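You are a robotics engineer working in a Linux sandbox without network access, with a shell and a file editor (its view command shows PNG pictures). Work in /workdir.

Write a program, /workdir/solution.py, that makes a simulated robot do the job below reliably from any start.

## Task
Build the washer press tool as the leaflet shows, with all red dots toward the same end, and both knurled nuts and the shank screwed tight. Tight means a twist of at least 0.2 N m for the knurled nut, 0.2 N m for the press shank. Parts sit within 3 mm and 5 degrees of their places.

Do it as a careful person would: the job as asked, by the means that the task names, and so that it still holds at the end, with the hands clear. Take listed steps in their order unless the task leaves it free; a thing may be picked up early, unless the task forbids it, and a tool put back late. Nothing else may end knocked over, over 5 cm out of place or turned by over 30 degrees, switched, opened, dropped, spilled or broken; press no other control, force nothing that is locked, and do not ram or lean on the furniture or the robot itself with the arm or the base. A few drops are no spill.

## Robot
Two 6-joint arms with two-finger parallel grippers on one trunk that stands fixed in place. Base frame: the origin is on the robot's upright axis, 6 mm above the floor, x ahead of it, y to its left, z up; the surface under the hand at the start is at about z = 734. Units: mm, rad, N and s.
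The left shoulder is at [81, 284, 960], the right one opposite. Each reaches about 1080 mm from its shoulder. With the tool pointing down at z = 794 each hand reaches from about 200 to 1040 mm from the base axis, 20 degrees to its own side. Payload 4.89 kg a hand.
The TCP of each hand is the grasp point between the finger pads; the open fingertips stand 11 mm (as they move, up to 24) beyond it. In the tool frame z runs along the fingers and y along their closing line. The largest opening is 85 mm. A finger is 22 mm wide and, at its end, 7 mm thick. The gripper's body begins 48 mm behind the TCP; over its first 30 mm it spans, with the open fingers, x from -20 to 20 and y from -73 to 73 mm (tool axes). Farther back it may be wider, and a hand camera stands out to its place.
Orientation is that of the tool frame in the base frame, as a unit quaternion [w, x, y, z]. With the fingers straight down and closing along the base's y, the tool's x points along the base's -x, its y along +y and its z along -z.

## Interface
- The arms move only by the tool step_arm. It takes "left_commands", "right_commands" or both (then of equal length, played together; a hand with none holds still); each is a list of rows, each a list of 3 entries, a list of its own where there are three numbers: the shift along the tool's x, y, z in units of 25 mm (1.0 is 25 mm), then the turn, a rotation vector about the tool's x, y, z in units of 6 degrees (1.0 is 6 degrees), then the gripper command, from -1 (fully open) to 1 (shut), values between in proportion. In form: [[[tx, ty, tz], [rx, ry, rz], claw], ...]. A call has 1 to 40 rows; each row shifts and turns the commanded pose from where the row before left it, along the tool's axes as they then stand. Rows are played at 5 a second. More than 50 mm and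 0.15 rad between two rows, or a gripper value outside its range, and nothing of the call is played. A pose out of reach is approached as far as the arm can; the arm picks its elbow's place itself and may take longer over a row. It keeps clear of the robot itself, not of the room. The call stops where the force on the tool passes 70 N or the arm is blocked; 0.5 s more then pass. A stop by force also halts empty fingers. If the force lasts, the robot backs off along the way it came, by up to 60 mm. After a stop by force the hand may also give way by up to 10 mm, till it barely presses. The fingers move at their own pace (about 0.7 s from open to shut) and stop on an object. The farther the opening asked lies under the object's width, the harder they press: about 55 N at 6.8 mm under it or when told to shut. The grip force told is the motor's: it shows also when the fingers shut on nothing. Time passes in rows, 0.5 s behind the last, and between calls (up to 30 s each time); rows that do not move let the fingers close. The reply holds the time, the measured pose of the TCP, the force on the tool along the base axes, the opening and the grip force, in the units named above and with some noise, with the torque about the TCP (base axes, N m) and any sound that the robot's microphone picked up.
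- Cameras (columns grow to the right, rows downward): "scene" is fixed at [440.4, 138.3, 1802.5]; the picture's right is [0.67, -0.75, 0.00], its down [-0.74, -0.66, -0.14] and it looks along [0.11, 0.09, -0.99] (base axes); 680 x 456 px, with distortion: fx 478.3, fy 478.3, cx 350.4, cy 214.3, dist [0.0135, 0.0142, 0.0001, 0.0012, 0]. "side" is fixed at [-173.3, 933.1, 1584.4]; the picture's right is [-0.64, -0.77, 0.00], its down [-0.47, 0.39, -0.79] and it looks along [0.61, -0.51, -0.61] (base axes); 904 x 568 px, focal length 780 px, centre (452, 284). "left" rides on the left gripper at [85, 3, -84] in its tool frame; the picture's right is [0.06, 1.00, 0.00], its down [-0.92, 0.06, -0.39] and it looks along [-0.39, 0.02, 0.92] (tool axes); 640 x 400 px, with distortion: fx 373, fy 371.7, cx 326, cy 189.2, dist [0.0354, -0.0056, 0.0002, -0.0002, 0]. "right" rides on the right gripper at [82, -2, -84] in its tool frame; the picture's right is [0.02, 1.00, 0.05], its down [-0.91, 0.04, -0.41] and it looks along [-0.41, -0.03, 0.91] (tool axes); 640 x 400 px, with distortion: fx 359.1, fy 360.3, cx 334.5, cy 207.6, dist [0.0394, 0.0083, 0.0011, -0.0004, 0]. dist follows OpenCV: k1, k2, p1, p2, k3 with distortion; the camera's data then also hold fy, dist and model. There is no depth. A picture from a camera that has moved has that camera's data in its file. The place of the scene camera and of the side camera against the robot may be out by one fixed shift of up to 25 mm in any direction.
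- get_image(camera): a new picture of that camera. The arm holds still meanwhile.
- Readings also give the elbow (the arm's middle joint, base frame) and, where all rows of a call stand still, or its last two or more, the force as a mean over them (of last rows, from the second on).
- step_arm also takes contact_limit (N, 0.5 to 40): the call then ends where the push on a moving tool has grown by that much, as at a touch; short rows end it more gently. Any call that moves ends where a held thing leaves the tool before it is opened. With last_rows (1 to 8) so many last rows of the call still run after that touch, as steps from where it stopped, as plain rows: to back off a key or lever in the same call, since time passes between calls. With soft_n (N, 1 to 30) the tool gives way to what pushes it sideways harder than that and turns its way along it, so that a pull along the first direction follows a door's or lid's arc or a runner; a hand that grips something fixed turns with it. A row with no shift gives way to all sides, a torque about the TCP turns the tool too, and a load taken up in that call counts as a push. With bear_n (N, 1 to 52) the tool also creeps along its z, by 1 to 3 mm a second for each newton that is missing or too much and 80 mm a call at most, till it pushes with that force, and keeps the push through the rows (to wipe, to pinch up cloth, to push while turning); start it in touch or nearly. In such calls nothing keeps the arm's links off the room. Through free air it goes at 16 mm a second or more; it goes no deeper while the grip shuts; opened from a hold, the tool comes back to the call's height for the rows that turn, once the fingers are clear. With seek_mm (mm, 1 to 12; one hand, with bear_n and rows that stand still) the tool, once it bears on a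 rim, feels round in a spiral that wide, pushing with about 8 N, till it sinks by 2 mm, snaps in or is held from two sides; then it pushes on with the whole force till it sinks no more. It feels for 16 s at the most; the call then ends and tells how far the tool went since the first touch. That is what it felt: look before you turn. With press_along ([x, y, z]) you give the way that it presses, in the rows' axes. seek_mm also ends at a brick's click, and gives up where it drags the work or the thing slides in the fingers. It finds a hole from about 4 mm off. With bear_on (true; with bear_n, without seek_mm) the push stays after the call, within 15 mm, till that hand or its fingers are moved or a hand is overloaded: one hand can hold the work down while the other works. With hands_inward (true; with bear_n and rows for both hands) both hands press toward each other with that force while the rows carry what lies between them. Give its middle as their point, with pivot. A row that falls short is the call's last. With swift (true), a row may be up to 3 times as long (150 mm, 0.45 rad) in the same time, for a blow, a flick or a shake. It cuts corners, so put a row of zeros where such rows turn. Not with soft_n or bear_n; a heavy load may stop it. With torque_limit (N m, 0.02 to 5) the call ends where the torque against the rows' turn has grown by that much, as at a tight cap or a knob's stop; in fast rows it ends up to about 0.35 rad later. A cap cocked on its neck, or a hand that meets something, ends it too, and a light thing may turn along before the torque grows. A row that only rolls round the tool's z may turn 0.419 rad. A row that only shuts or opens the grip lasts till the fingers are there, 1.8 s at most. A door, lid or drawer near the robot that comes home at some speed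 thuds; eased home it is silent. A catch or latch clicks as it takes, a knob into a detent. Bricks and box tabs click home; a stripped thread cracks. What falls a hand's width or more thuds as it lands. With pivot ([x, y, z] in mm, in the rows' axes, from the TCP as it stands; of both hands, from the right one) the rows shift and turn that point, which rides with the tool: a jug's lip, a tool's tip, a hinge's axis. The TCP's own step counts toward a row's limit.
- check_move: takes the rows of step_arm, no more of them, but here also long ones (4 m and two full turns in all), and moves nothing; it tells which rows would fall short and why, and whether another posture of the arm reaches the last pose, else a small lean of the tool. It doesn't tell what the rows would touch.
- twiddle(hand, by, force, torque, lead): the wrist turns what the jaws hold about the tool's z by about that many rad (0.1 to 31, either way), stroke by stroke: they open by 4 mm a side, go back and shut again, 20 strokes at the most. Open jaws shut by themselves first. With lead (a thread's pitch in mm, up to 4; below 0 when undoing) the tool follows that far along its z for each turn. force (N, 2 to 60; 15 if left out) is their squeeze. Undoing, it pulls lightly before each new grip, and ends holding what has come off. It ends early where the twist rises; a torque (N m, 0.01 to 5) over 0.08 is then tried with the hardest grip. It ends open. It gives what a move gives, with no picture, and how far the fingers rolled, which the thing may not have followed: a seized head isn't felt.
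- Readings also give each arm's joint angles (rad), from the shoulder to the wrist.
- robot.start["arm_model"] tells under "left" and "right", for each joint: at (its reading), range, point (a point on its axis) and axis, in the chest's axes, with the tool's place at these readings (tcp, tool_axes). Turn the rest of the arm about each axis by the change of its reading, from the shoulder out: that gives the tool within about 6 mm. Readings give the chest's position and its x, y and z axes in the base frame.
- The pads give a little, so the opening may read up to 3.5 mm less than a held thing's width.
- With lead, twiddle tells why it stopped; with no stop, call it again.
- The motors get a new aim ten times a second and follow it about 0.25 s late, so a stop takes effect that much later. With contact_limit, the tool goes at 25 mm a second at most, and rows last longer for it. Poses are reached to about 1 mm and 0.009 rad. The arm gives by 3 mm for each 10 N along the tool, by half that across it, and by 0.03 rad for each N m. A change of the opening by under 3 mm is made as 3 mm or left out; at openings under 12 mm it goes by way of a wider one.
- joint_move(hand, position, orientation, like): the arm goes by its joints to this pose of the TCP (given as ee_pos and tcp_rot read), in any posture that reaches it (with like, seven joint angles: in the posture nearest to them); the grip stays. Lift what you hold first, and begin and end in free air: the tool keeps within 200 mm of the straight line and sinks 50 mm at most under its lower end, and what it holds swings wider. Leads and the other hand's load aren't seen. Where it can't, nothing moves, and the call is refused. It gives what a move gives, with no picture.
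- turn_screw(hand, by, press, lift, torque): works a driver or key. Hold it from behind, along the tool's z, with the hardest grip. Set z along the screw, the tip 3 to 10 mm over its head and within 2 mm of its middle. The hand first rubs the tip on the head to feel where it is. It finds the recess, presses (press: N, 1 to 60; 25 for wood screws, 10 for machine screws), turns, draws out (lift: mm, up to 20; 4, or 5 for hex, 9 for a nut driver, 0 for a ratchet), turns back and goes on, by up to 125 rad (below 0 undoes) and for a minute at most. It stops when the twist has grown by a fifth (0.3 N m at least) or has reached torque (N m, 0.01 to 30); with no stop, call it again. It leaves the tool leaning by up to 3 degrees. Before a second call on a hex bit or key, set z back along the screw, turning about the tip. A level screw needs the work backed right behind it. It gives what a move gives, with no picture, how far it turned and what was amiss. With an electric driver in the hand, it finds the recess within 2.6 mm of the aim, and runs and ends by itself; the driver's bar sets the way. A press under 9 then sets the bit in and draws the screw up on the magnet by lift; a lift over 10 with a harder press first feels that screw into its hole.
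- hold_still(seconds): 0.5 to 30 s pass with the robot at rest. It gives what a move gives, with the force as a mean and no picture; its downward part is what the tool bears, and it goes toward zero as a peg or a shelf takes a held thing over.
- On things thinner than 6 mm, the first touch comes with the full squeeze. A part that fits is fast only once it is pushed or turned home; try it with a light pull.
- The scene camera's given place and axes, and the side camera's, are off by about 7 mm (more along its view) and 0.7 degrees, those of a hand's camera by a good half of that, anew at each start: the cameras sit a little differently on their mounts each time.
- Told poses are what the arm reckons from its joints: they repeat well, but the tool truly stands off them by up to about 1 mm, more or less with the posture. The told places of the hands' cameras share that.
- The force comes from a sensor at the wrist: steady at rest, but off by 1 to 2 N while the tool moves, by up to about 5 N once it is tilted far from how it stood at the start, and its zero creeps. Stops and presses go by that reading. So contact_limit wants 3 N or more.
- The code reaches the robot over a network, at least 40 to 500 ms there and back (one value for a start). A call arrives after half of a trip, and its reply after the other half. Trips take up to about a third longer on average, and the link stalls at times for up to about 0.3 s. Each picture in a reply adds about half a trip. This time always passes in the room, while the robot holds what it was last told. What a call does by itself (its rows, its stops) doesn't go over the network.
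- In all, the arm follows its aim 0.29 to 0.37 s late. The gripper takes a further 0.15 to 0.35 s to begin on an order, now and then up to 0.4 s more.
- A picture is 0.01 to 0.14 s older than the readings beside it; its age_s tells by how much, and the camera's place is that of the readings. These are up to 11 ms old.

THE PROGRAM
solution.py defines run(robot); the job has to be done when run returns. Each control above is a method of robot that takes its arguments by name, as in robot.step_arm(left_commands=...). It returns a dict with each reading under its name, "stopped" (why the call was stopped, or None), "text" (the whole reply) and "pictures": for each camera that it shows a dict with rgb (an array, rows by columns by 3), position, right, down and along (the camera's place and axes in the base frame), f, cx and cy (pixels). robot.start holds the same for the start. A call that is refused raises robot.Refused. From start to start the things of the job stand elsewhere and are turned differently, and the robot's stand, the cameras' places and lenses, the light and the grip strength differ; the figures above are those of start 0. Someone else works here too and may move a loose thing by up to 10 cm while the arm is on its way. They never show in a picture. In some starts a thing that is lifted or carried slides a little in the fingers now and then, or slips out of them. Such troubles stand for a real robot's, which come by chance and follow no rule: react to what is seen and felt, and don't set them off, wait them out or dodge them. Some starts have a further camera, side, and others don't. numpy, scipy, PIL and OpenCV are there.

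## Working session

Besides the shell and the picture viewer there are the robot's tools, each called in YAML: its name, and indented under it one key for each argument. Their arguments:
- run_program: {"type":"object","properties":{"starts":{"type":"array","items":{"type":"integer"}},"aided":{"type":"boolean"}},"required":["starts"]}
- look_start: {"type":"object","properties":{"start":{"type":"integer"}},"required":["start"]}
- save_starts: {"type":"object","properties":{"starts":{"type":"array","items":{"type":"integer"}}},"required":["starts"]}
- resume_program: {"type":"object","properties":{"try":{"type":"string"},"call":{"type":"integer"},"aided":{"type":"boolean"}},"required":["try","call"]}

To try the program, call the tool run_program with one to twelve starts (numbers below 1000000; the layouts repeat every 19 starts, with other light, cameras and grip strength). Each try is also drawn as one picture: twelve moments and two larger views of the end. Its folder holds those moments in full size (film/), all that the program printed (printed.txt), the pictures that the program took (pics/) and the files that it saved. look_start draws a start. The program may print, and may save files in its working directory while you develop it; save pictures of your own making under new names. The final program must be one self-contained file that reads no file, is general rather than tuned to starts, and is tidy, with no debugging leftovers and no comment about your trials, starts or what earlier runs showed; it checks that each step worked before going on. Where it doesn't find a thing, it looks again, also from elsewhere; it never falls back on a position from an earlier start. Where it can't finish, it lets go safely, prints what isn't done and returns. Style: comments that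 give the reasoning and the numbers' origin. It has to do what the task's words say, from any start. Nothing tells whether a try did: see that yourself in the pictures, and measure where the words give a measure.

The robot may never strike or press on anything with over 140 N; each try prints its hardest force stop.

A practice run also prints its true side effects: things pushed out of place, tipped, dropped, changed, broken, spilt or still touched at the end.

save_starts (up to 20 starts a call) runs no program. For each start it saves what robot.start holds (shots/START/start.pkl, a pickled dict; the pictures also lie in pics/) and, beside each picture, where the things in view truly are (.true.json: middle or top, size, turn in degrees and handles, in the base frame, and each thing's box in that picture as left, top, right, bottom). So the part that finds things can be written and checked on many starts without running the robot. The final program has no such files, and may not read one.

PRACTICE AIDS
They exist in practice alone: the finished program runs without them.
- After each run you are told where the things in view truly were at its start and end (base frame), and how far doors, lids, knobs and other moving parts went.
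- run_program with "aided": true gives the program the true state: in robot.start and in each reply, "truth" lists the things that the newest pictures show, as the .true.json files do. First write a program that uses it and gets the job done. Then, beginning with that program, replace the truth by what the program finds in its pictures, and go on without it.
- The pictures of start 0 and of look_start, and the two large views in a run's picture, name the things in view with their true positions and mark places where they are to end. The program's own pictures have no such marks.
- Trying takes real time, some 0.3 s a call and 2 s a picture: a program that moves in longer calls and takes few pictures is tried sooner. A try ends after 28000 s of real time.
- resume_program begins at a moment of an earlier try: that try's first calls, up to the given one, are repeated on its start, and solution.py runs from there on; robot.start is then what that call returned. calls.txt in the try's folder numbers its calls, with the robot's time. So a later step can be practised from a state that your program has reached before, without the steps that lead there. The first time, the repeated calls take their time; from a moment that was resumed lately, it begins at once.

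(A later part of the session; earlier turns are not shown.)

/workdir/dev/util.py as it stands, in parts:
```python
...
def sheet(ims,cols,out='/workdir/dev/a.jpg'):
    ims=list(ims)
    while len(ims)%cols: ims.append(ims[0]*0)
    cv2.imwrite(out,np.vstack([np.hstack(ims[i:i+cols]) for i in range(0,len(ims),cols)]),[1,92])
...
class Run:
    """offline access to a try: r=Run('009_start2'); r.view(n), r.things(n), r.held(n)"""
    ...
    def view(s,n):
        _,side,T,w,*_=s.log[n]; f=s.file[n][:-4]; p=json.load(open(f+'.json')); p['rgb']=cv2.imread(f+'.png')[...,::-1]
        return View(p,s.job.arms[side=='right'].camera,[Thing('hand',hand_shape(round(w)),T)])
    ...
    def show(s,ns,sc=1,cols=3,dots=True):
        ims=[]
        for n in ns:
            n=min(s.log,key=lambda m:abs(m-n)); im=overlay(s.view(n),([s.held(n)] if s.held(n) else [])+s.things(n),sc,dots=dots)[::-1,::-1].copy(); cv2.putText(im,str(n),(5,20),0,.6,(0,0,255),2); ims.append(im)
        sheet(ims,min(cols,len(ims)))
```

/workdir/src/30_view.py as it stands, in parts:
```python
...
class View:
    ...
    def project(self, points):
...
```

```bash
cd /workdir && sed -n '/^def overlay/,/^def sheet/p' dev/util.py; cat >> dev/util.py <<'E'
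    def zoom(s,ns,point,half=45,sc=4,cols=4,dots=False):
        ims=[]
        for n in ns:
            n=min(s.log,key=lambda m:abs(m-n)); v=s.view(n); u=v.project(np.array([point],float))[0][:2]
            im=cv2.getRectSubPix(np.ascontiguousarray(v.rgb[...,::-1]) if hasattr(v,'rgb') else cv2.imread(s.file[n]),(2*half,2*half),tuple(map(float,u)))
            im=cv2.resize(im,None,fx=sc,fy=sc,interpolation=cv2.INTER_CUBIC)[::-1,::-1].copy(); cv2.putText(im,str(n),(5,20),0,.6,(0,0,255),2); ims.append(im)
        sheet(ims,min(cols,len(ims)))
E
cat > dev/q.py <<'E'
from util import *
r=Run('015_start34')
r.zoom([409,411,413,415,461,463,468,475],(815,-273,745))
E
cd dev && OMP_NUM_THREADS=1 timeout 200 python3 q.py; cd ..; cat src/30_view.py
```

```text
def overlay(v,things,sc=2,others=None,crop=None,pad=12,dots=True):
    im=v.rgb[...,::-1]; o=np.zeros(2)
    if crop is not None:
        uv=v.project(apply(things[0].T,things[0].shape.edges[0])); c=(uv.min(0)+uv.max(0))/2; h=(uv.max(0)-uv.min(0)).max()/2+pad
        o=c-h; sc=crop/(2*h); size=(crop,crop)
    else: size=(int(im.shape[1]*sc),int(im.shape[0]*sc))
    im=cv2.warpAffine(np.ascontiguousarray(im),np.array([[sc,0,-o[0]*sc],[0,sc,-o[1]*sc]]),size,flags=cv2.INTER_CUBIC)
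    for k,t in enumerate(things if dots else []):
        for u in (v.outline(t,things if others is None else others)[1]-o)*sc: cv2.circle(im,tuple((u*16).astype(int)),14,[(255,0,255),(255,255,0),(0,255,0),(0,255,255),(0,0,255)][k%5],-1,cv2.LINE_AA,4)
    return im
def sheet(ims,cols,out='/workdir/dev/a.jpg'):

# ---------------------------------------------------------------------------
# Pictures, and fitting shapes to their edges
# ---------------------------------------------------------------------------

def sample(image, uv):
    """Bilinear values of an image at an array of (column, row) places; zero outside."""
    grid = uv.reshape(-1, uv.shape[-2], 2).astype(np.float32)
    return cv2.remap(image, grid, None, cv2.INTER_LINEAR).reshape(uv.shape[:-1] + image.shape[2:])


def log_colour(rgb):
    """Brightness, red over green and blue over green as logarithms.

    Exposure and colour cast then only add constants, which drop out of every difference.
    The offset keeps the grain of dark places small.
    """
    r, g, b = cv2.split(np.log(rgb + np.float32(16)))
    return cv2.merge([(r + g + b) / 3, r - g, b - g])


class Camera:
    """What all pictures of one camera share: the error of its told pose, and how it shows the mat."""

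    def __init__(self):
        self.mount, self.mat = np.eye(4), np.zeros(3, np.float32)

    def learn_mat(self, views):
        pixels = np.vstack([log_colour(cv2.blur(v.rgb, (9, 9))[::6, ::6]).reshape(-1, 3) for v in views])
        self.mat = np.median(pixels[np.argsort(pixels @ NOT_GREEN)[:len(pixels) // 3]], axis=0)
        for _ in range(3):
            self.mat = np.median(pixels[is_mat(pixels - self.mat)], axis=0)


# Tests on log colours less the mat's. Each limit lies halfway between the mat and the nearest other
# surface: along NOT_GREEN the floor, wood and paper lie 0.24 or more off the mat, the bolster is
# 0.3 bluer, wood has 0.33 more red over blue, and paper is 0.4 brighter.
NOT_GREEN = np.float32([0, 2, 1])


def is_mat(c):
    return (c @ NOT_GREEN < 0.15) & (c[..., 1] < 0.12) & ~is_blue(c) & ~is_wood(c)


def is_blue(c):
    return c[..., 2] - c[..., 1] > 0.17


def is_wood(c):
    return c[..., 1] - c[..., 2] > 0.2


def is_paper(c):
    return (c[..., 0] > 0.2) & ~is_mat(c) & ~is_blue(c) & ~is_wood(c)


def is_red(c):
    """The dots are 0.6 or more redder than the mat; wood, brass and the springs lose blue as well."""
    return c[..., 1] + 0.7 * c[..., 2] > 0.45


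class View:
    """One picture, with the hands that may stand in it."""

    def __init__(self, picture, camera, hands=()):
        self.rgb = np.asarray(picture["rgb"], np.uint8)
        axes = np.array([picture[k] for k in ("right", "down", "along")]).T
        self.told = pose(picture["position"], rot(rotvec(axes)))
        self.camera, self.hands = camera, list(hands)
        self.focal = np.array([picture["f"], picture.get("fy", picture["f"])])
        self.principal = np.array([picture["cx"], picture["cy"]]) - 0.5
        self.dist = np.array(picture.get("dist", np.zeros(5)), float)
        self.size = np.array(self.rgb.shape[1::-1])

    @property
    def T(self):
        return self.told @ self.camera.mount

    @property
    def eye(self):
        return self.T[:3, 3]

    def project(self, points):
        p = local(self.T, points)
        depth = np.maximum(p[..., 2], 1e-3)
        # Clipping keeps the lens polynomial from folding far points back into the picture.
        x, y = np.clip(p[..., 0] / depth, -1.5, 1.5), np.clip(p[..., 1] / depth, -1.1, 1.1)
        k1, k2, p1, p2, k3 = self.dist
        r2 = x * x + y * y
        gain = 1 + r2 * (k1 + r2 * (k2 + r2 * k3)) + 2 * (p1 * y + p2 * x)
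        return np.stack([x * gain + p2 * r2, y * gain + p1 * r2], -1) * self.focal + self.principal

    def rays(self, uv):
        flat = ((np.asarray(uv, float) - self.principal) / self.focal).reshape(-1, 1, 2)
        flat = cv2.undistortPoints(flat, np.eye(3), self.dist)[:, 0]
        return unit(np.c_[flat, np.ones(len(flat))]) @ self.T[:3, :3].T

    def inside(self, uv, border=3):
        return ((uv > border) & (uv < self.size - 1 - border)).all(-1)

    @cached_property
    def smooth(self):
        return cv2.GaussianBlur(self.rgb.astype(np.float32), (0, 0), 0.6)

    @property
    def colour(self):
        return log_colour(self.smooth) - self.camera.mat

    def laid_on(self, grid):
        """The colours at a grid of points, and which of the points are in sight."""
        uv, coarse = self.project(grid), grid[::6, ::6]
        covered = self.hidden(coarse.reshape(-1, 3), self.hands, 3).reshape(coarse.shape[:2])
        return sample(self.colour, uv), self.inside(uv, 5) & (cv2.resize(np.uint8(covered), grid.shape[1::-1]) == 0)

    def hidden(self, points, things, grow=1.0):
        """Which points lie behind any of these things."""
        eye, middle = self.eye, points.mean(0)
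        spread, way = norm(points - middle, axis=1).max(), middle - eye
        out = np.zeros(len(points), bool)
        for other in things:
            offset = other.centre - eye
            miss = norm(offset - way * np.clip(offset @ way / (way @ way), 0, 1))
            if miss < spread + other.shape.radius + grow:
                out |= other.shape.hides(local(other.T, eye), local(other.T, points), grow)
        return out

    def outline(self, thing, others=()):
        """The visible contour: its points, their pixels, the normals there and their weights."""
        points, ways = thing.contour(self.eye)
        uv = self.project(points)
        seen = self.inside(uv)
        if seen.any():
            # The rays end 2 mm early, or else a face that is flush with its surroundings might count as hidden.
            seen &= ~self.hidden(points + 2 * unit(self.eye - points), [t for t in others if t is not thing], 0.0)
            seen &= ~self.hidden(points, self.hands, 1.0)
        points, ways, uv = points[seen], ways[seen], uv[seen]
        along = unit(self.project(points + 0.1 * ways) - uv)
        # An edge that runs along the line of sight covers few pixels and counts for little.
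        weight = norm(np.cross(ways, unit(points - self.eye)), axis=1)
        return points, uv, along[:, ::-1] * (1, -1), weight

    def nearest_edges(self, uv, normals, reach):
        """For each place, how far along its normal the likeliest edge lies, and how clear it is (0..1)."""
        step = max(0.5, reach / 16)
        offsets = np.arange(-reach - 3 * step, reach + 3.5 * step, step)
        line = uv[:, None] + offsets[:, None] * normals[:, None]
        along = (normals[:, ::-1] * (1, -1))[:, None]
        profile = sum(sample(self.smooth, line + k * along) for k in (-1, 0, 1)) / 3 + 16
        # One divisor for a whole profile: a logarithm would pull each edge toward its dark side.
        profile = (profile / profile.mean(1, keepdims=True)) @ CONTRASTS
        strength = norm(profile[:, 2:] - profile[:, :-2], axis=2) / (2 * step)
        a, b, c = strength[:, :-2], strength[:, 1:-1], strength[:, 2:]
        offsets = offsets[2:-2]
        peaks = (b >= a) & (b > c) & self.inside(line[:, 2:-2], 2 + 2 * step)
        best = (peaks * b ** 0.7 * np.exp(-(offsets / reach) ** 2)).argmax(1)
        a, b, c, found = (v[np.arange(len(uv)), best] for v in (a, b, c, peaks))
        fine = np.clip(0.5 * (c - a) / np.maximum(2 * b - a - c, 1e-6), -1, 1)
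        return offsets[best] + step * fine, found * b ** 2 / (b ** 2 + FAINT_EDGE ** 2)


# Brightness and two hue differences. Shadows change brightness alone, so hue counts for more.
CONTRASTS = np.float32([[1 / 3, 1 / 3, 1 / 3], [1.5, -1.5, 0], [0, -1.2, 1.2]]).T
FAINT_EDGE = 0.05  # log contrast per pixel that is about twice the grain of the pictures


def edge_equations(view, thing, others, reach):
    """Contour points, the pixels that each moves per mm of shift, the pixels it is off, and weights."""
    points, uv, normals, weight = view.outline(thing, others)
    if not len(points):
        return points, points, np.zeros(0), np.zeros(0)
    off, clear = view.nearest_edges(uv, normals, reach)
    moved = view.project(points + 0.1 * np.eye(3)[:, None])
    return points, ((moved - uv) * normals).sum(2).T / 0.1, off, weight * clear


def robust_step(rows, off, weight, reach, sigma, drift):
    """Least squares that discounts stray edges; sigma holds the summed steps (drift) near zero."""
    step = np.zeros(rows.shape[1])
    for width in (reach, reach / 2, reach / 3, reach / 4):
        w = weight / (1 + ((off - rows @ step) / max(width, 0.6)) ** 2) ** 2
        step = np.linalg.solve((rows.T * w) @ rows + np.diag(sigma ** -2.0),
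                               (rows.T * w) @ off - drift * sigma ** -2.0)
    return step


def best_views(views, point, count=6):
    seeing = [v for v in views if v.inside(v.project(point), 8)]
    return sorted(seeing, key=lambda v: norm(v.eye - point))[:count]


# How far a fit may shift (mm) and turn (rad) a thing, along and about the axes of its frame.
RESTING = np.array([20, 20, 0.5, 1e-3, 1e-3, 0.3])
UPRIGHT = np.array([20, 20, 5, 1e-4, 1e-4, 0.3])
LOOSE = np.array([20, 20, 20, 0.3, 0.3, 0.3])
CLOSE = (6, 4, 3, 2, 1.5)  # pixels to search for edges in a close picture, round by round; 6 are about 3 mm


def fit(thing, views, others=(), reaches=(4, 3, 2, 1.5), sigma=RESTING, frame=None):
    """The thing, moved to where its contour best lies on the edges in the views."""
    others = [t for t in others if t is not thing]
    frame = pose(thing.centre) if frame is None else frame
    origin, axes, drift = frame[:3, 3], frame[:3, :3], np.zeros(6)
    for reach in reaches if views else ():
        parts = [edge_equations(view, thing, others, reach) for view in views]
        points, slope, off, weight = map(np.concatenate, zip(*parts))
        rows = np.c_[slope @ axes, np.cross(points - origin, slope) @ axes]
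        step = robust_step(rows, off, weight / max(1, reach / 2) ** 2, reach, sigma, drift)
        drift += step
        thing = thing.at(shifted(turned(thing.T, axes @ step[3:], origin), axes @ step[:3]))
    return thing


def match(thing, views, others=()):
    """The share of the thing's visible contour that lies on an edge, to within about a pixel."""
    hits, count = 0, 15  # the start keeps a few lucky points from making a match
    for view in views:
        _, uv, normals, weight = view.outline(thing, others)
        if len(uv):
            off, clear = view.nearest_edges(uv, normals, 2)
            hits, count = hits + weight @ (clear * np.exp(-(off / 1.2) ** 2)), count + weight.sum()
    return hits / count


def calibrate(bolster, views, reaches):
    """Fit the bolster's place and size together with the mount of the camera that took the views.

    The hand rolls and leans between the views, so an error of the mount moves the bolster's
    image differently in each and can be told from the bolster's place.
    """
    camera = views[0].camera
    # Bolster: shift, turn (it lies level), size. Mount: the stated 4 mm and 0.4 degrees.
    sigma = np.r_[50, 50, 50, 3e-4, 3e-4, 1, 0.1, 3, 3, 4, 0.005, 0.005, 0.005]
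    drift = np.zeros(13)
    for reach in reaches:
        rows, offs, weights = [], [], []
        for view in views:
            points, slope, off, weight = edge_equations(view, bolster, (), reach)
            arm, own = points - bolster.T[:3, 3], slope @ view.T[:3, :3]
            rows.append(np.c_[slope, np.cross(arm, slope), (arm * slope).sum(1),
                              -own, -np.cross(local(view.T, points), own)])
            offs.append(off)
            weights.append(weight)
        off, weight = np.concatenate(offs), np.concatenate(weights)
        step = robust_step(np.vstack(rows), off, weight / max(1, reach / 2) ** 2, reach, sigma, drift)
        drift += step
        bolster.T = shifted(turned(bolster.T, step[3:6], bolster.T[:3, 3]), step[:3])
        bolster.shape = bolster.shape.scaled(1 + step[6])
        camera.mount = camera.mount @ pose(step[7:10], rot(step[10:]))
    return (weight * (np.abs(off) < 1)).sum() / max(weight.sum(), 1)
```

View /workdir/dev/a.jpg

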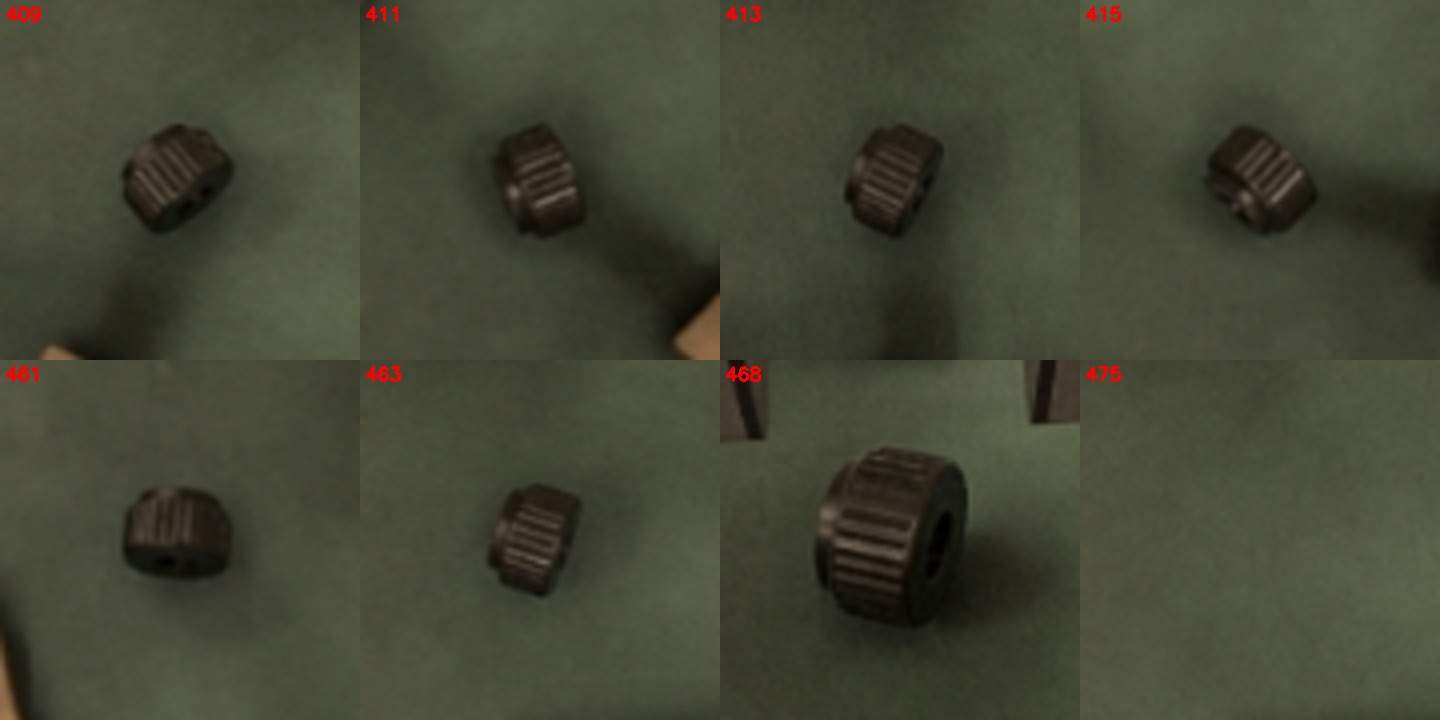

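```bash
cd /workdir && cat src/40_find.py; sed -n '/saved 8 /,$p' runs/015_start32/log.txt | cut -c1-200 | head -40; sed -n '/saved 7 /,/saved 8 /p' runs/015_start32/log.txt | cut -c1-160 | head -60
```

```text
# ---------------------------------------------------------------------------
# Searching the pictures for parts
# ---------------------------------------------------------------------------

class Sheet:
    """The edge directions of one picture, laid flat on the bench.

    There a point at any height is found by a mere stretch from the spot under the camera,
    which makes it cheap to try a part in very many poses.
    """

    CELL = 1.25  # mm; about a pixel from the height of the survey

    def __init__(self, view, level):
        self.eye, self.height = view.eye, view.eye[2] - level
        grid = level_grid(self.eye - self.height, self.eye + self.height, self.CELL, level)
        colour, seen = view.laid_on(grid)
        weight = np.float32(seen * np.maximum(1 - (norm((grid - self.eye)[..., :2], axis=2) / self.height) ** 2, 0))
        dx, dy = (cv2.Scharr(colour * np.float32([1, 1.5, 1.2]), -1, *d, scale=1 / 32) for d in ((1, 0), (0, 1)))
        xx, yy, xy = (np.einsum("ijk,ijk->ij", a, b) for a, b in ((dx, dx), (dy, dy), (dx, dy)))
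        # Directions at twice their angle, so that light-to-dark and dark-to-light are the same.
        gain = weight / (xx + yy + FAINT_EDGE ** 2)
        self.field = cv2.merge([(yy - xx) * gain, -2 * xy * gain, weight])

    def stretch(self, points):
        return self.height / np.maximum(self.eye[2] - points[..., 2:], 1) / self.CELL

    def cells(self, points):
        return np.float32((points[..., :2] - self.eye[:2]) * self.stretch(points) + self.height / self.CELL)

    def erase(self, thing):
        points, ways = thing.contour(self.eye)
        strokes = self.cells(points[:, None] + ways[:, None] * [[-0.6], [0.6]] * thing.shape.spacing)
        cv2.polylines(self.field, np.int32(strokes.round()), False, (0, 0, 0), 4)

    def busy(self):
        """Where edges run several ways, as at a corner or a rim but not in the wood's grain, and the weights."""
        ways, weight = self.field[..., :2], cv2.blur(self.field[..., 2], (17, 17))
        busy = cv2.blur(norm(ways, axis=2), (17, 17)) - norm(cv2.blur(ways, (17, 17)), axis=2)
        grain = np.median(busy[weight > 0.2] / weight[weight > 0.2])
        return cv2.merge([busy - grain * weight, weight])

    def agreement(self, cells, points, ways):
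        """For rows of contour cells, how much of each follows edges, and how much of it is in sight."""
        sight = points - self.eye
        x, y = np.moveaxis(np.float32(unit(ways[..., :2] - sight[..., :2] * ways[..., 2:] / sight[..., 2:])), -1, 0)
        values = sample(self.field, cells)
        return np.array([(values[..., 0] * (x * x - y * y) + values[..., 1] * (2 * x * y)).sum(1), values[..., 2].sum(1)])


def nearest_sheets(sheets, spot):
    patch = level_grid(spot - 15, spot + 16, 10, spot[2])
    return sorted(sheets, key=lambda s: -sample(s.field, s.cells(patch))[..., 2].sum())[:4]


def best_shift(thing, spots, sheets):
    """The best of these shifts of a thing, with its score."""
    total = np.array([[0], [5]])  # the start keeps a few lucky points from winning
    for sheet in sheets:
        points, ways = thing.contour(sheet.eye - spots.mean(0))
        some = np.linspace(0, len(points) - 1, 40).astype(int)
        points, ways = points[some] + spots.mean(0), ways[some]
        shifts = np.float32(spots - spots.mean(0))[:, None, :2]
        total = total + sheet.agreement(sheet.cells(points) + shifts * np.float32(sheet.stretch(points)), points, ways)
    scores = total[0] / total[1]
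    return scores.max(), thing.at(shifted(thing.T, spots[scores.argmax()]))


def best_turn(thing, dot, sheets):
    """The best turn of a plate about its red dot, with its score."""
    own = apply(thing.T, thing.shape.dot[:3])
    points, ways = (a[::3] for a in thing.contour(own + 5000 * Z))
    turns = Rotation.from_rotvec(np.outer(np.arange(0, -2 * np.pi, -2 / thing.shape.size[0]), Z)).as_matrix()
    points, ways = dot + (points - own) @ turns, ways @ turns
    total = np.array([[0], [5]]) + sum(s.agreement(s.cells(points), points, ways) for s in sheets)
    scores = total[0] / total[1]
    return scores.max(), thing.at(pose(dot, turns[scores.argmax()].T) @ shifted(thing.T, -own))


def red_dots(views, level):
    """The points where rays through red specks of several pictures meet."""
    eyes, rays = [], []
    for view in views:
        colour = view.colour
        speck = cv2.morphologyEx(colour[..., 1], cv2.MORPH_TOPHAT, np.ones((31, 31))) > 0.3
        _, _, stats, centres = cv2.connectedComponentsWithStats(np.uint8(speck & is_red(colour)))
        for uv, (_, _, width, height, area) in zip(centres[1:], stats[1:]):
            if area >= max(8, 0.35 * max(width, height) ** 2):
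                eyes.append(view.eye)
                rays.append(view.rays(uv)[0])
    eyes, rays, dots = np.reshape(eyes, (-1, 3)), np.reshape(rays, (-1, 3)), []
    while len(rays) > 1 and len(dots) < 12:
        heights = level + np.arange(5, 60, 1.5)
        tries = (eyes + rays * ((heights[:, None] - eyes[:, 2]) / rays[:, 2])[..., None]).reshape(-1, 1, 3)
        votes = np.maximum(1 - (norm(np.cross(tries - eyes, rays), axis=2) / 2) ** 2, 0)
        met = votes[votes.sum(1).argmax()] > 0
        if met.sum() < 2:
            break
        across = np.eye(3) - rays[met, :, None] * rays[met, None]
        dots.append(np.linalg.lstsq(across.sum(0), np.einsum("nij,nj->i", across, eyes[met]), rcond=None)[0])
        rest = (norm(np.cross(dots[-1] - eyes, rays), axis=1) > 6) & ~met
        eyes, rays = eyes[rest], rays[rest]
    return dots


def overlap(a, b):
    """Whether two things would fill the same room. A pin may stand in a socket that is wide enough."""
    for pin, socket in ((a, b), (b, a)):
        if "socket" in socket.kind and pin.shape.round and norm(pin.T[:3, 3] - socket.T[:3, 3]) < 2.5:
            if pin.shape.rods[0, 4] < socket.shape.circles[0, 3] and pin.shape.size[2] > 2 * socket.shape.size[2]:
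                return False
    if norm(a.centre - b.centre) > a.shape.radius + b.shape.radius:
        return False
    return any(p.distance(np.vstack([q.centre, apply(q.T, q.shape.edges[0])])).min() < -2.5 for p, q in ((a, b), (b, a)))


# A thing that is there matches by 0.5 to 0.85; the same outline on bare bench or wood by 0.25 at most.
FAIR_MATCH, POOR_MATCH = 0.48, 0.35


class Finder:
    """The things known on the bench, and the search for those still missing."""

    def __init__(self, bench, bolster, leaflet):
        self.bench, self.bolster, self.level = bench, bolster, bench.T[2, 3]
        self.scale = bolster.shape.size[0] / KIT["bolster"][1].size[0]
        self.shapes = {kind: shape.scaled(self.scale) for kind, (_, shape) in KIT.items()}
        self.things = [bolster] + [leaflet] * (leaflet is not None)
        self.doubts = []  # spots where the last wide search left edges unexplained
        self.rails = []  # the middle of each pair of rails that a plate was found on

    def of_kind(self, kind):
        return [t for t in self.things if t.kind == kind]

    def besides(self, thing):
        return [t for t in self.things if t is not thing]

    def missing(self, kinds):
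        return [kind for kind in kinds if len(self.of_kind(kind)) < KIT[kind][0]]

    def find(self, kinds, views, low, high, close=False):
        """Add the missing things of these kinds that the views show between two corners.

        Plates go first and parts that may lie any way round last: each find leaves less to search.
        """
        sheets, erased = [Sheet(view, self.level) for view in views], []
        dots = red_dots(views, self.level)
        # A plate may lean on a board's edge: 12 mm under half of its width make about 0.45 rad.
        for tilts in ([(0, 0, 0)], list(product(np.linspace(-0.45, 0.45, 7), np.linspace(-0.3, 0.3, 7), [0]))):
            dots = [d for d in dots if all(t.distance(d) > 2 for t in self.things)]
            plates = [Thing(kind, self.shapes[kind], pose(axes=rot(tilt)))
                      for kind in self.missing(kinds) if self.shapes[kind].dot is not None for tilt in tilts]
            self.accept([best_turn(t, dot, nearest_sheets(sheets, dot)) for t in plates for dot in dots], views, LOOSE)
        rounds = [kind for kind in kinds if self.shapes[kind].round]
        parts = [kind for kind in rounds if "socket" not in kind]
        plates = [kind for kind in kinds if kind not in rounds]
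        for group, tips in ((rounds, [0]), (["strip guide"], [0]), (["shank"], [90]), (parts, [90, 180]),
                            (parts, [30, 60, 120, 150]), (plates, [0, 90, 180, 270])):
            known = 0
            while known < len(self.things) and set(self.missing(group)) & set(kinds):
                known, trials = len(self.things), []
                for thing, sheet in product([t for t in self.things if t not in erased], sheets):
                    sheet.erase(thing)
                erased, maps = list(self.things), [sheet.busy() for sheet in sheets]
                for kind, tip in product(self.missing(group), tips):
                    things = self.rests(kind, np.radians(tip))
                    for tile in self.tiles(sheets, maps, low, high, 2 * things[0].centre[2]) if things else ():
                        near = nearest_sheets(sheets, tile.mean(0) + things[0].centre[2] * Z)
                        trials += [best_shift(thing, tile, near) for thing in things]
                self.accept(trials, views, LOOSE if any(tips) else RESTING, CLOSE if close else CLOSE[1:])
        if not close:
            self.note_doubts(sheets, low, high)

    def note_doubts(self, sheets, low, high):
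        spots, busy = map(np.concatenate, zip(*self.busy_spots(sheets, [sheet.busy() for sheet in sheets], low, high, 20)))
        busy *= np.all([t.distance(spots + 10 * Z) > 9 for t in self.things if t.kind in KIT], axis=0)
        self.doubts = []
        while self.missing(PARTS) and busy.any() and len(self.doubts) < 6:
            self.doubts.append(spots[busy.argmax()])
            busy[norm(spots - self.doubts[-1], axis=1) < 50] = 0

    def busy_spots(self, sheets, maps, low, high, height):
        """For each level top, the spots with unexplained edges at their foot or this high above, and how many."""
        for support in [self.bench] + [t for t in self.things if not t.shape.round and t.axis[2] > 0.999]:
            spots = level_grid(low, high, 4.5, support.T[2, 3] + support.shape.boxes[0, 3])
            totals = [sum(sample(m, s.cells(spots + z * Z)) for s, m in zip(sheets, maps)) for z in (8, height)]
            busy = np.maximum(*(t[..., 0] / (t[..., 1] + 0.3) for t in totals))
            keep = (support.distance(spots) < 8) & (busy > 0.1)  # a spring, the plainest part, gives 0.14
            spots, busy, keep = spots[keep], busy[keep], keep[keep]
            for other in self.things:
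                if other.kind == "leaflet":
                    keep &= ~other.shape.hides(local(other.T, 9999 * Z), local(other.T, spots), 0)
                elif other is not support and "socket" not in other.kind:
                    keep &= other.distance(spots + 5 * Z) > (-4.5 if other.kind == "board" else 0)
            yield spots[keep], busy[keep]

    def tiles(self, sheets, maps, low, high, height):
        """The busy spots in patches so small that a camera sees a part alike on all spots of one."""
        fine = level_grid((-1.5, -1.5), (2, 2), 1.5, 0).reshape(-1, 1, 3)
        for spots, _ in self.busy_spots(sheets, maps, low, high, height):
            patch = (spots // 45) @ (1, 1000, 0)
            yield from ((spots[patch == n] + fine).reshape(-1, 3) for n in np.unique(patch))

    def rests(self, kind, tip):
        """All ways to set a part down at the origin, a long one by its end, when tipped by this angle."""
        shape, things = self.shapes[kind], []
        if tip > 2 and shape.reversible:
            return things
        upright = shape.round and abs(np.sin(tip)) < 0.01
        spins = [0] if upright else np.arange(0, (2 - (kind == "strip guide")) * np.pi, 6 / shape.size.max())
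        anchor = shape.middle if shape.size.max() < 1.9 * shape.size.min() else np.zeros(3) if shape.round else shape.circles[0, :3]
        for spin, rail in product(spins, [0] if shape.round else [0, RAIL * self.scale]):
            axes = rot(spin * Z) @ rot(tip * (Y if shape.round else X))
            place = (rail - (shape.edges[0] @ axes[2]).min()) * Z - axes @ anchor * (1, 1, 0)
            things.append(Thing(kind, shape, pose(place, axes)))
        return things

    def accept(self, trials, views, sigma, reaches=CLOSE[1:]):
        """Fit the best trials, then take the best matches first: a look-alike matches less well."""
        fitted = []
        for score, thing in sorted(trials, key=lambda t: -t[0]):
            same = [t for t in fitted if t.kind == thing.kind]
            twins = [t for t in same if norm(t.centre - thing.centre) < 6 and t.axis @ thing.axis > 0.7]
            if score > 0.15 and len(same) < 12 and len(twins) < 2:
                fitted.append(fit(thing, best_views(views, thing.centre), self.things, reaches, sigma))
        fitted = [t for t in fitted if not any(overlap(t, known) for known in self.things if known.kind in KIT)
                  and not self.is_rail(t)]
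        while fitted:
            matches = [match(t, best_views(views, t.centre), self.things) for t in fitted]
            fitted = [t for t, m in zip(fitted, matches) if m > POOR_MATCH]
            matches = [m for m in matches if m > POOR_MATCH]
            if not fitted or max(matches) < FAIR_MATCH:
                break
            best = fitted[np.argmax(matches)]
            note("found", best.kind, best.centre, best.axis, max(matches)) if len(views) < 20 or max(matches) < .52 else 0
            self.things.append(best)
            if not best.shape.round and abs(best.T[2, 3] - self.level - self.scale * (BOARD + RAIL)) < 2:
                self.rails.append(best.T[:3, 3])
            fitted = [t for t in fitted if self.missing([t.kind]) and not overlap(t, best)]

    def is_rail(self, thing):
        """A rail, 10 mm beside its pair's middle, has the very outline of a thin pin that lies on the board."""
        return (thing.kind in ("dowel", "small punch") and abs(thing.axis[2]) < 0.5
                and any(thing.distance(middle) < 16 for middle in self.rails))


481 1076 saved 8 cpu 64.38 wall min 25.31
489 1094 close look [695.6  301.08 746.76] ['nut']
497 1114 close look [641.6  301.08 746.76] ['nut']
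505 1134 close look [605.6  247.08 746.76] ['nut']
513 1154 close look [740.6  265.08 746.76] ['nut']
521 1174 close look [754.1   76.08 787.75] ['nut']
531 1202 close look [767.6  -27.42 757.88] ['nut']
580 1265 bolster [ 0.19 -0.29 -0.5 ] -0.12 0.68
580 1265 found nut [617.02 423.66 752.71] [-0.92  0.11 -0.38] 0.51
580 1265 sweep: missing []
584 1302 measure nut [ 2.    1.98 -2.08] [0.25 0.25 0.19 0.11 0.24 0.08 0.16 0.28 0.3 ]
584 1302 MISHAP the nut is no longer where it was
596 1322 measure backing plate [0.3  0.06 0.04] [0.77]
596 1322 found nut [767.02 374.85 759.07] [-0.13 -0.92 -0.36] 0.5
596 1322 searched near [617.02 423.66 752.71] missing []
600 1338 measure nut [ 0.11  1.4  -4.02] [0.38 0.31 0.29 0.31 0.33 0.28 0.31 0.31 0.28]
600 1338 take nut left cost 1.64 at [767.69 382.93 760.96] tilt 60.38 lean 7.5
605 1344 last look [-0.17  1.15 -0.  ] 0.34
606 1347 MISHAP the fingers met something beside the nut
611 1364 measure nut [ 0.51 -0.99 -3.01] [0.27 0.27 0.23 0.23 0.27 0.19 0.26 0.24 0.24]
611 1364 MISHAP the nut is no longer where it was
623 1386 measure punch plate [0.14 0.1  0.25] [0.78]
623 1386 measure backing plate [-0.45 -0.27  0.2 ] [0.78]
623 1386 searched near [767.69 382.93 760.96] missing ['nut']
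631 1408 close look [699.69 301.43 746.76] ['nut']
639 1428 close look [650.19 310.43 746.76] ['nut']
647 1448 close look [546.69 427.43 735.56] ['nut']
655 1466 close look [627.69 436.43 746.76] ['nut']
663 1484 close look [758.19 377.93 746.76] ['nut']
671 1504 close look [744.69 274.43 746.76] ['nut']
721 1571 bolster [-0.12 -0.04  0.18] -0.05 0.68
721 1571 sweep: missing ['nut']
729 1618 close look [697.43 301.06 746.76] ['nut']
737 1638 close look [647.93 310.06 746.76] ['nut']
745 1658 close look [625.43 440.56 746.76] ['nut']
754 1679 close look [ 872.93 -256.94  735.56] ['nut']
763 1703 close look [755.93 377.56 746.76] ['nut']
772 1727 close look [ 620.93 -162.44  746.76] ['nut']
772 1727 MISHAP no nut is in sight
772 1727 MISHAP no nut is in sight
367 686 saved 7 cpu 49.69 wall min 11.46
373 703 measure nut [ 0.21  0.17 -0.75] [0.65 0.41]
373 703 take nut right cost 0.32 at [ 884.13 -398.41  741.2 ] tilt 0.0 lean 0.0
378 710 last look [-0.   -0.1   0.14] 0.55
380 715 gripped -0.14 [-0.4  1.3 -0.3]
381 715 load [-1.55  0.05 26.4 ] [-0.85 -0.27 -0.  ] 0.46
384 722 load now [ 0.01 -0.08 -1.  ] 0.06 0.56
384 722 bolster [-0.45 -0.11 -1.97] -0.24 0.75
384 722 MISHAP the nut sits askew in the fingers
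386 726 load now [ 0.01 -0.26 -0.51] 0.05 0.55
389 732 set down nut [620.64  62.93 741.19] [-0.2   0.41 -0.66]
397 751 measure nut [-0.61 -0.34  2.57] [0.66 0.48]
397 751 take nut left cost 0.32 at [620.03  62.59 743.76] tilt 0.0 lean 0.0
402 758 last look [0.01 0.12 0.19] 0.59
404 763 gripped -0.64 [0.1 0.2 0.1]
405 763 load [-0.76  0.21 27.14] [-0.36  0.85  0.  ] 0.51
407 768   # step_arm {} | heard: thud stopped in row 7 (left hand): the held thing left the tool; the commanded pose is now the measured one
407 768 MISHAP the left hand did not arrive: stopped in row 7 (left hand): the held thing left the tool; the commanded pose is now the measured one
420 788 bolster [ 0.48 -0.1   1.8 ] 0.2 0.75
420 788 measure spring [ 0.22 -0.47  0.88] [0.83]
420 788 searched near [720.64  15.78 875.16] missing ['nut']
427 810 measure nut [-0.65  0.68 -0.45] [0.67 0.47]
427 810 take nut right cost 1.52 at [912.89 -17.19 741.94] tilt 0.0 lean 7.5
432 818 last look [-0.21 -0.24  0.16] 0.59
434 823 gripped -0.14 [-0.2  0.6  0.8]
435 823 load [ 0.83 -0.12 29.11] [-0.22  0.25  0.03] 0.58
437 830   # step_arm {} | stopped in row 16 (right hand): the held thing left the tool; the commanded pose is now the measured one
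437 830 MISHAP the right hand did not arrive: stopped in row 16 (right hand): the held thing left the tool; the commanded pose is now the measured one
450 857 bolster [0.35 0.04 0.03] 0.06 0.75
450 857 found nut [656.72 105.29 742.93] [-0.  0.  1.] 0.78
450 857 searched near [655.6  117.08 766.45] missing ['nut']
454 869 measure nut [-0.3   0.02  1.21] [0.67 0.47]
454 869 take nut left cost 0.31 at [656.43 105.3  744.14] tilt 0.0 lean 0.0
457 873 last look [-0.44  0.27  0.16] 0.61
459 878 gripped -0.64 [ 0.4 -0.2  0.2]
460 878 load [-0.16  0.19 26.36] [-0.16  0.4   0.  ] 0.53
463 884 load now [0.   0.12 0.31] 0.02 0.56
463 884 bolster [-0.4   0.16 -0.01] 0.0 0.71
466 888 above [ 0.43  0.36 11.1 ] entry 7.47 [ 0.1 -0.1 -0.4]
469 895 caught True [-1.   0.7 -2.1]
470 959   # twiddle {'hand': 'left', 'by': 31, 'lead': 1.25, 'torque': 0.35} | fingers rolled: 16.057 strokes: 6
470 959 twiddled [0.96 0.69 5.7 ] [-0.15  0.22] 30.9 7.4
472 1025   # twiddle {'hand': 'left', 'by': 31, 'lead': 1.25, 'torque': 0.35} | fingers rolled: 15.708 strokes: 6
472 1025 twiddled [0.78 0.31 2.9 ] [-0.01  0.  ] 30.9 4.21
474 1062   # twiddle {'hand': 'left', 'by': 31, 'lead': 1.25, 'torque': 0.35} | fingers rolled: 3.944 strokes: 4 stopped: the twist at the wrist rose to the tor
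474 1062 twiddled [0.49 0.14 0.9 ] [-0.3  -0.28] 30.9 1.08
481 1076 bolster [-0.14 -0.49  0.15] 0.13 0.75
481 1076 measure nut [-0.08 -0.1  -0.18] [0.62 0.62 0.35 0.35]
481 1076 SEATED nut [-0.08 -0.1  -0.18] [0.01 0.   0.02] 0.62
481 1076 saved 8 cpu 64.38 wall min 25.31
```

```bash
cd /workdir && cat > dev/q.py <<'E'
from util import *
r=Run('015_start32')
ims=[cv2.imread(f) for f in sorted(glob.glob(r.d+'/film/*.png'))]
print([i.shape for i in ims], sorted(os.listdir(r.d+'/film')))
cv2.imwrite('b.jpg',np.hstack([ims[5],ims[-1]]))
r.show([410,412,414,416,418,420],0.8,3,dots=False)
E
cd dev && OMP_NUM_THREADS=1 timeout 200 python3 q.py; cd ..; for d in runs/013_start* runs/015_start*; do echo "$d $(grep -c 'MISHAP.*held thing left' $d/log.txt) $(grep -c ' take ' $d/log.txt) $(grep -c SLID $d/log.txt) : $(awk '/ take /{k=$4" "$5} /MISHAP.*held thing left/{match($0,/row [0-9]+/); printf "%s(%s) ", k, substr($0,RSTART+4,RLENGTH-4)}' $d/log.txt)"; done
```

```text
[(400, 640, 3), (400, 640, 3), (400, 640, 3), (400, 640, 3), (400, 640, 3), (400, 640, 3), (400, 640, 3), (400, 640, 3), (400, 640, 3), (400, 640, 3), (400, 640, 3), (400, 640, 3)] ['00_0s.png', '01_35s.png', '02_86s.png', '03_129s.png', '04_249s.png', '05_361s.png', '06_559s.png', '07_769s.png', '08_1025s.png', '09_1209s.png', '10_1521s.png', '11_1734s.png']
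runs/013_start0 0 17 6 : 
runs/013_start1 0 27 0 : 
runs/013_start11 0 20 0 : 
runs/013_start12 1 20 0 : nut left(3) 
runs/013_start17 0 4 3 : 
runs/013_start3 0 10 1 : 
runs/013_start4 0 19 10 : 
runs/013_start5 2 24 1 : nut right(6) small punch(10) 
runs/013_start6 0 24 1 : 
runs/013_start8 0 6 1 : 
runs/015_start21 0 23 0 : 
runs/015_start22 0 26 0 : 
runs/015_start26 0 22 0 : 
runs/015_start27 4 35 3 : dowel left(8) die plate(7) small punch(5) small punch(3) 
runs/015_start28 0 29 0 : 
runs/015_start29 3 27 0 : large ring(4) spring right(8) large punch(8) 
runs/015_start32 4 15 0 : die plate(7) stripper plate(5) nut left(7) nut right(16) 
runs/015_start33 0 24 0 : 
runs/015_start34 1 15 0 : nut right(19) 
runs/015_start35 0 21 3 : 
runs/015_start36 0 26 10 : 
runs/015_start37 0 29 2 : 
```

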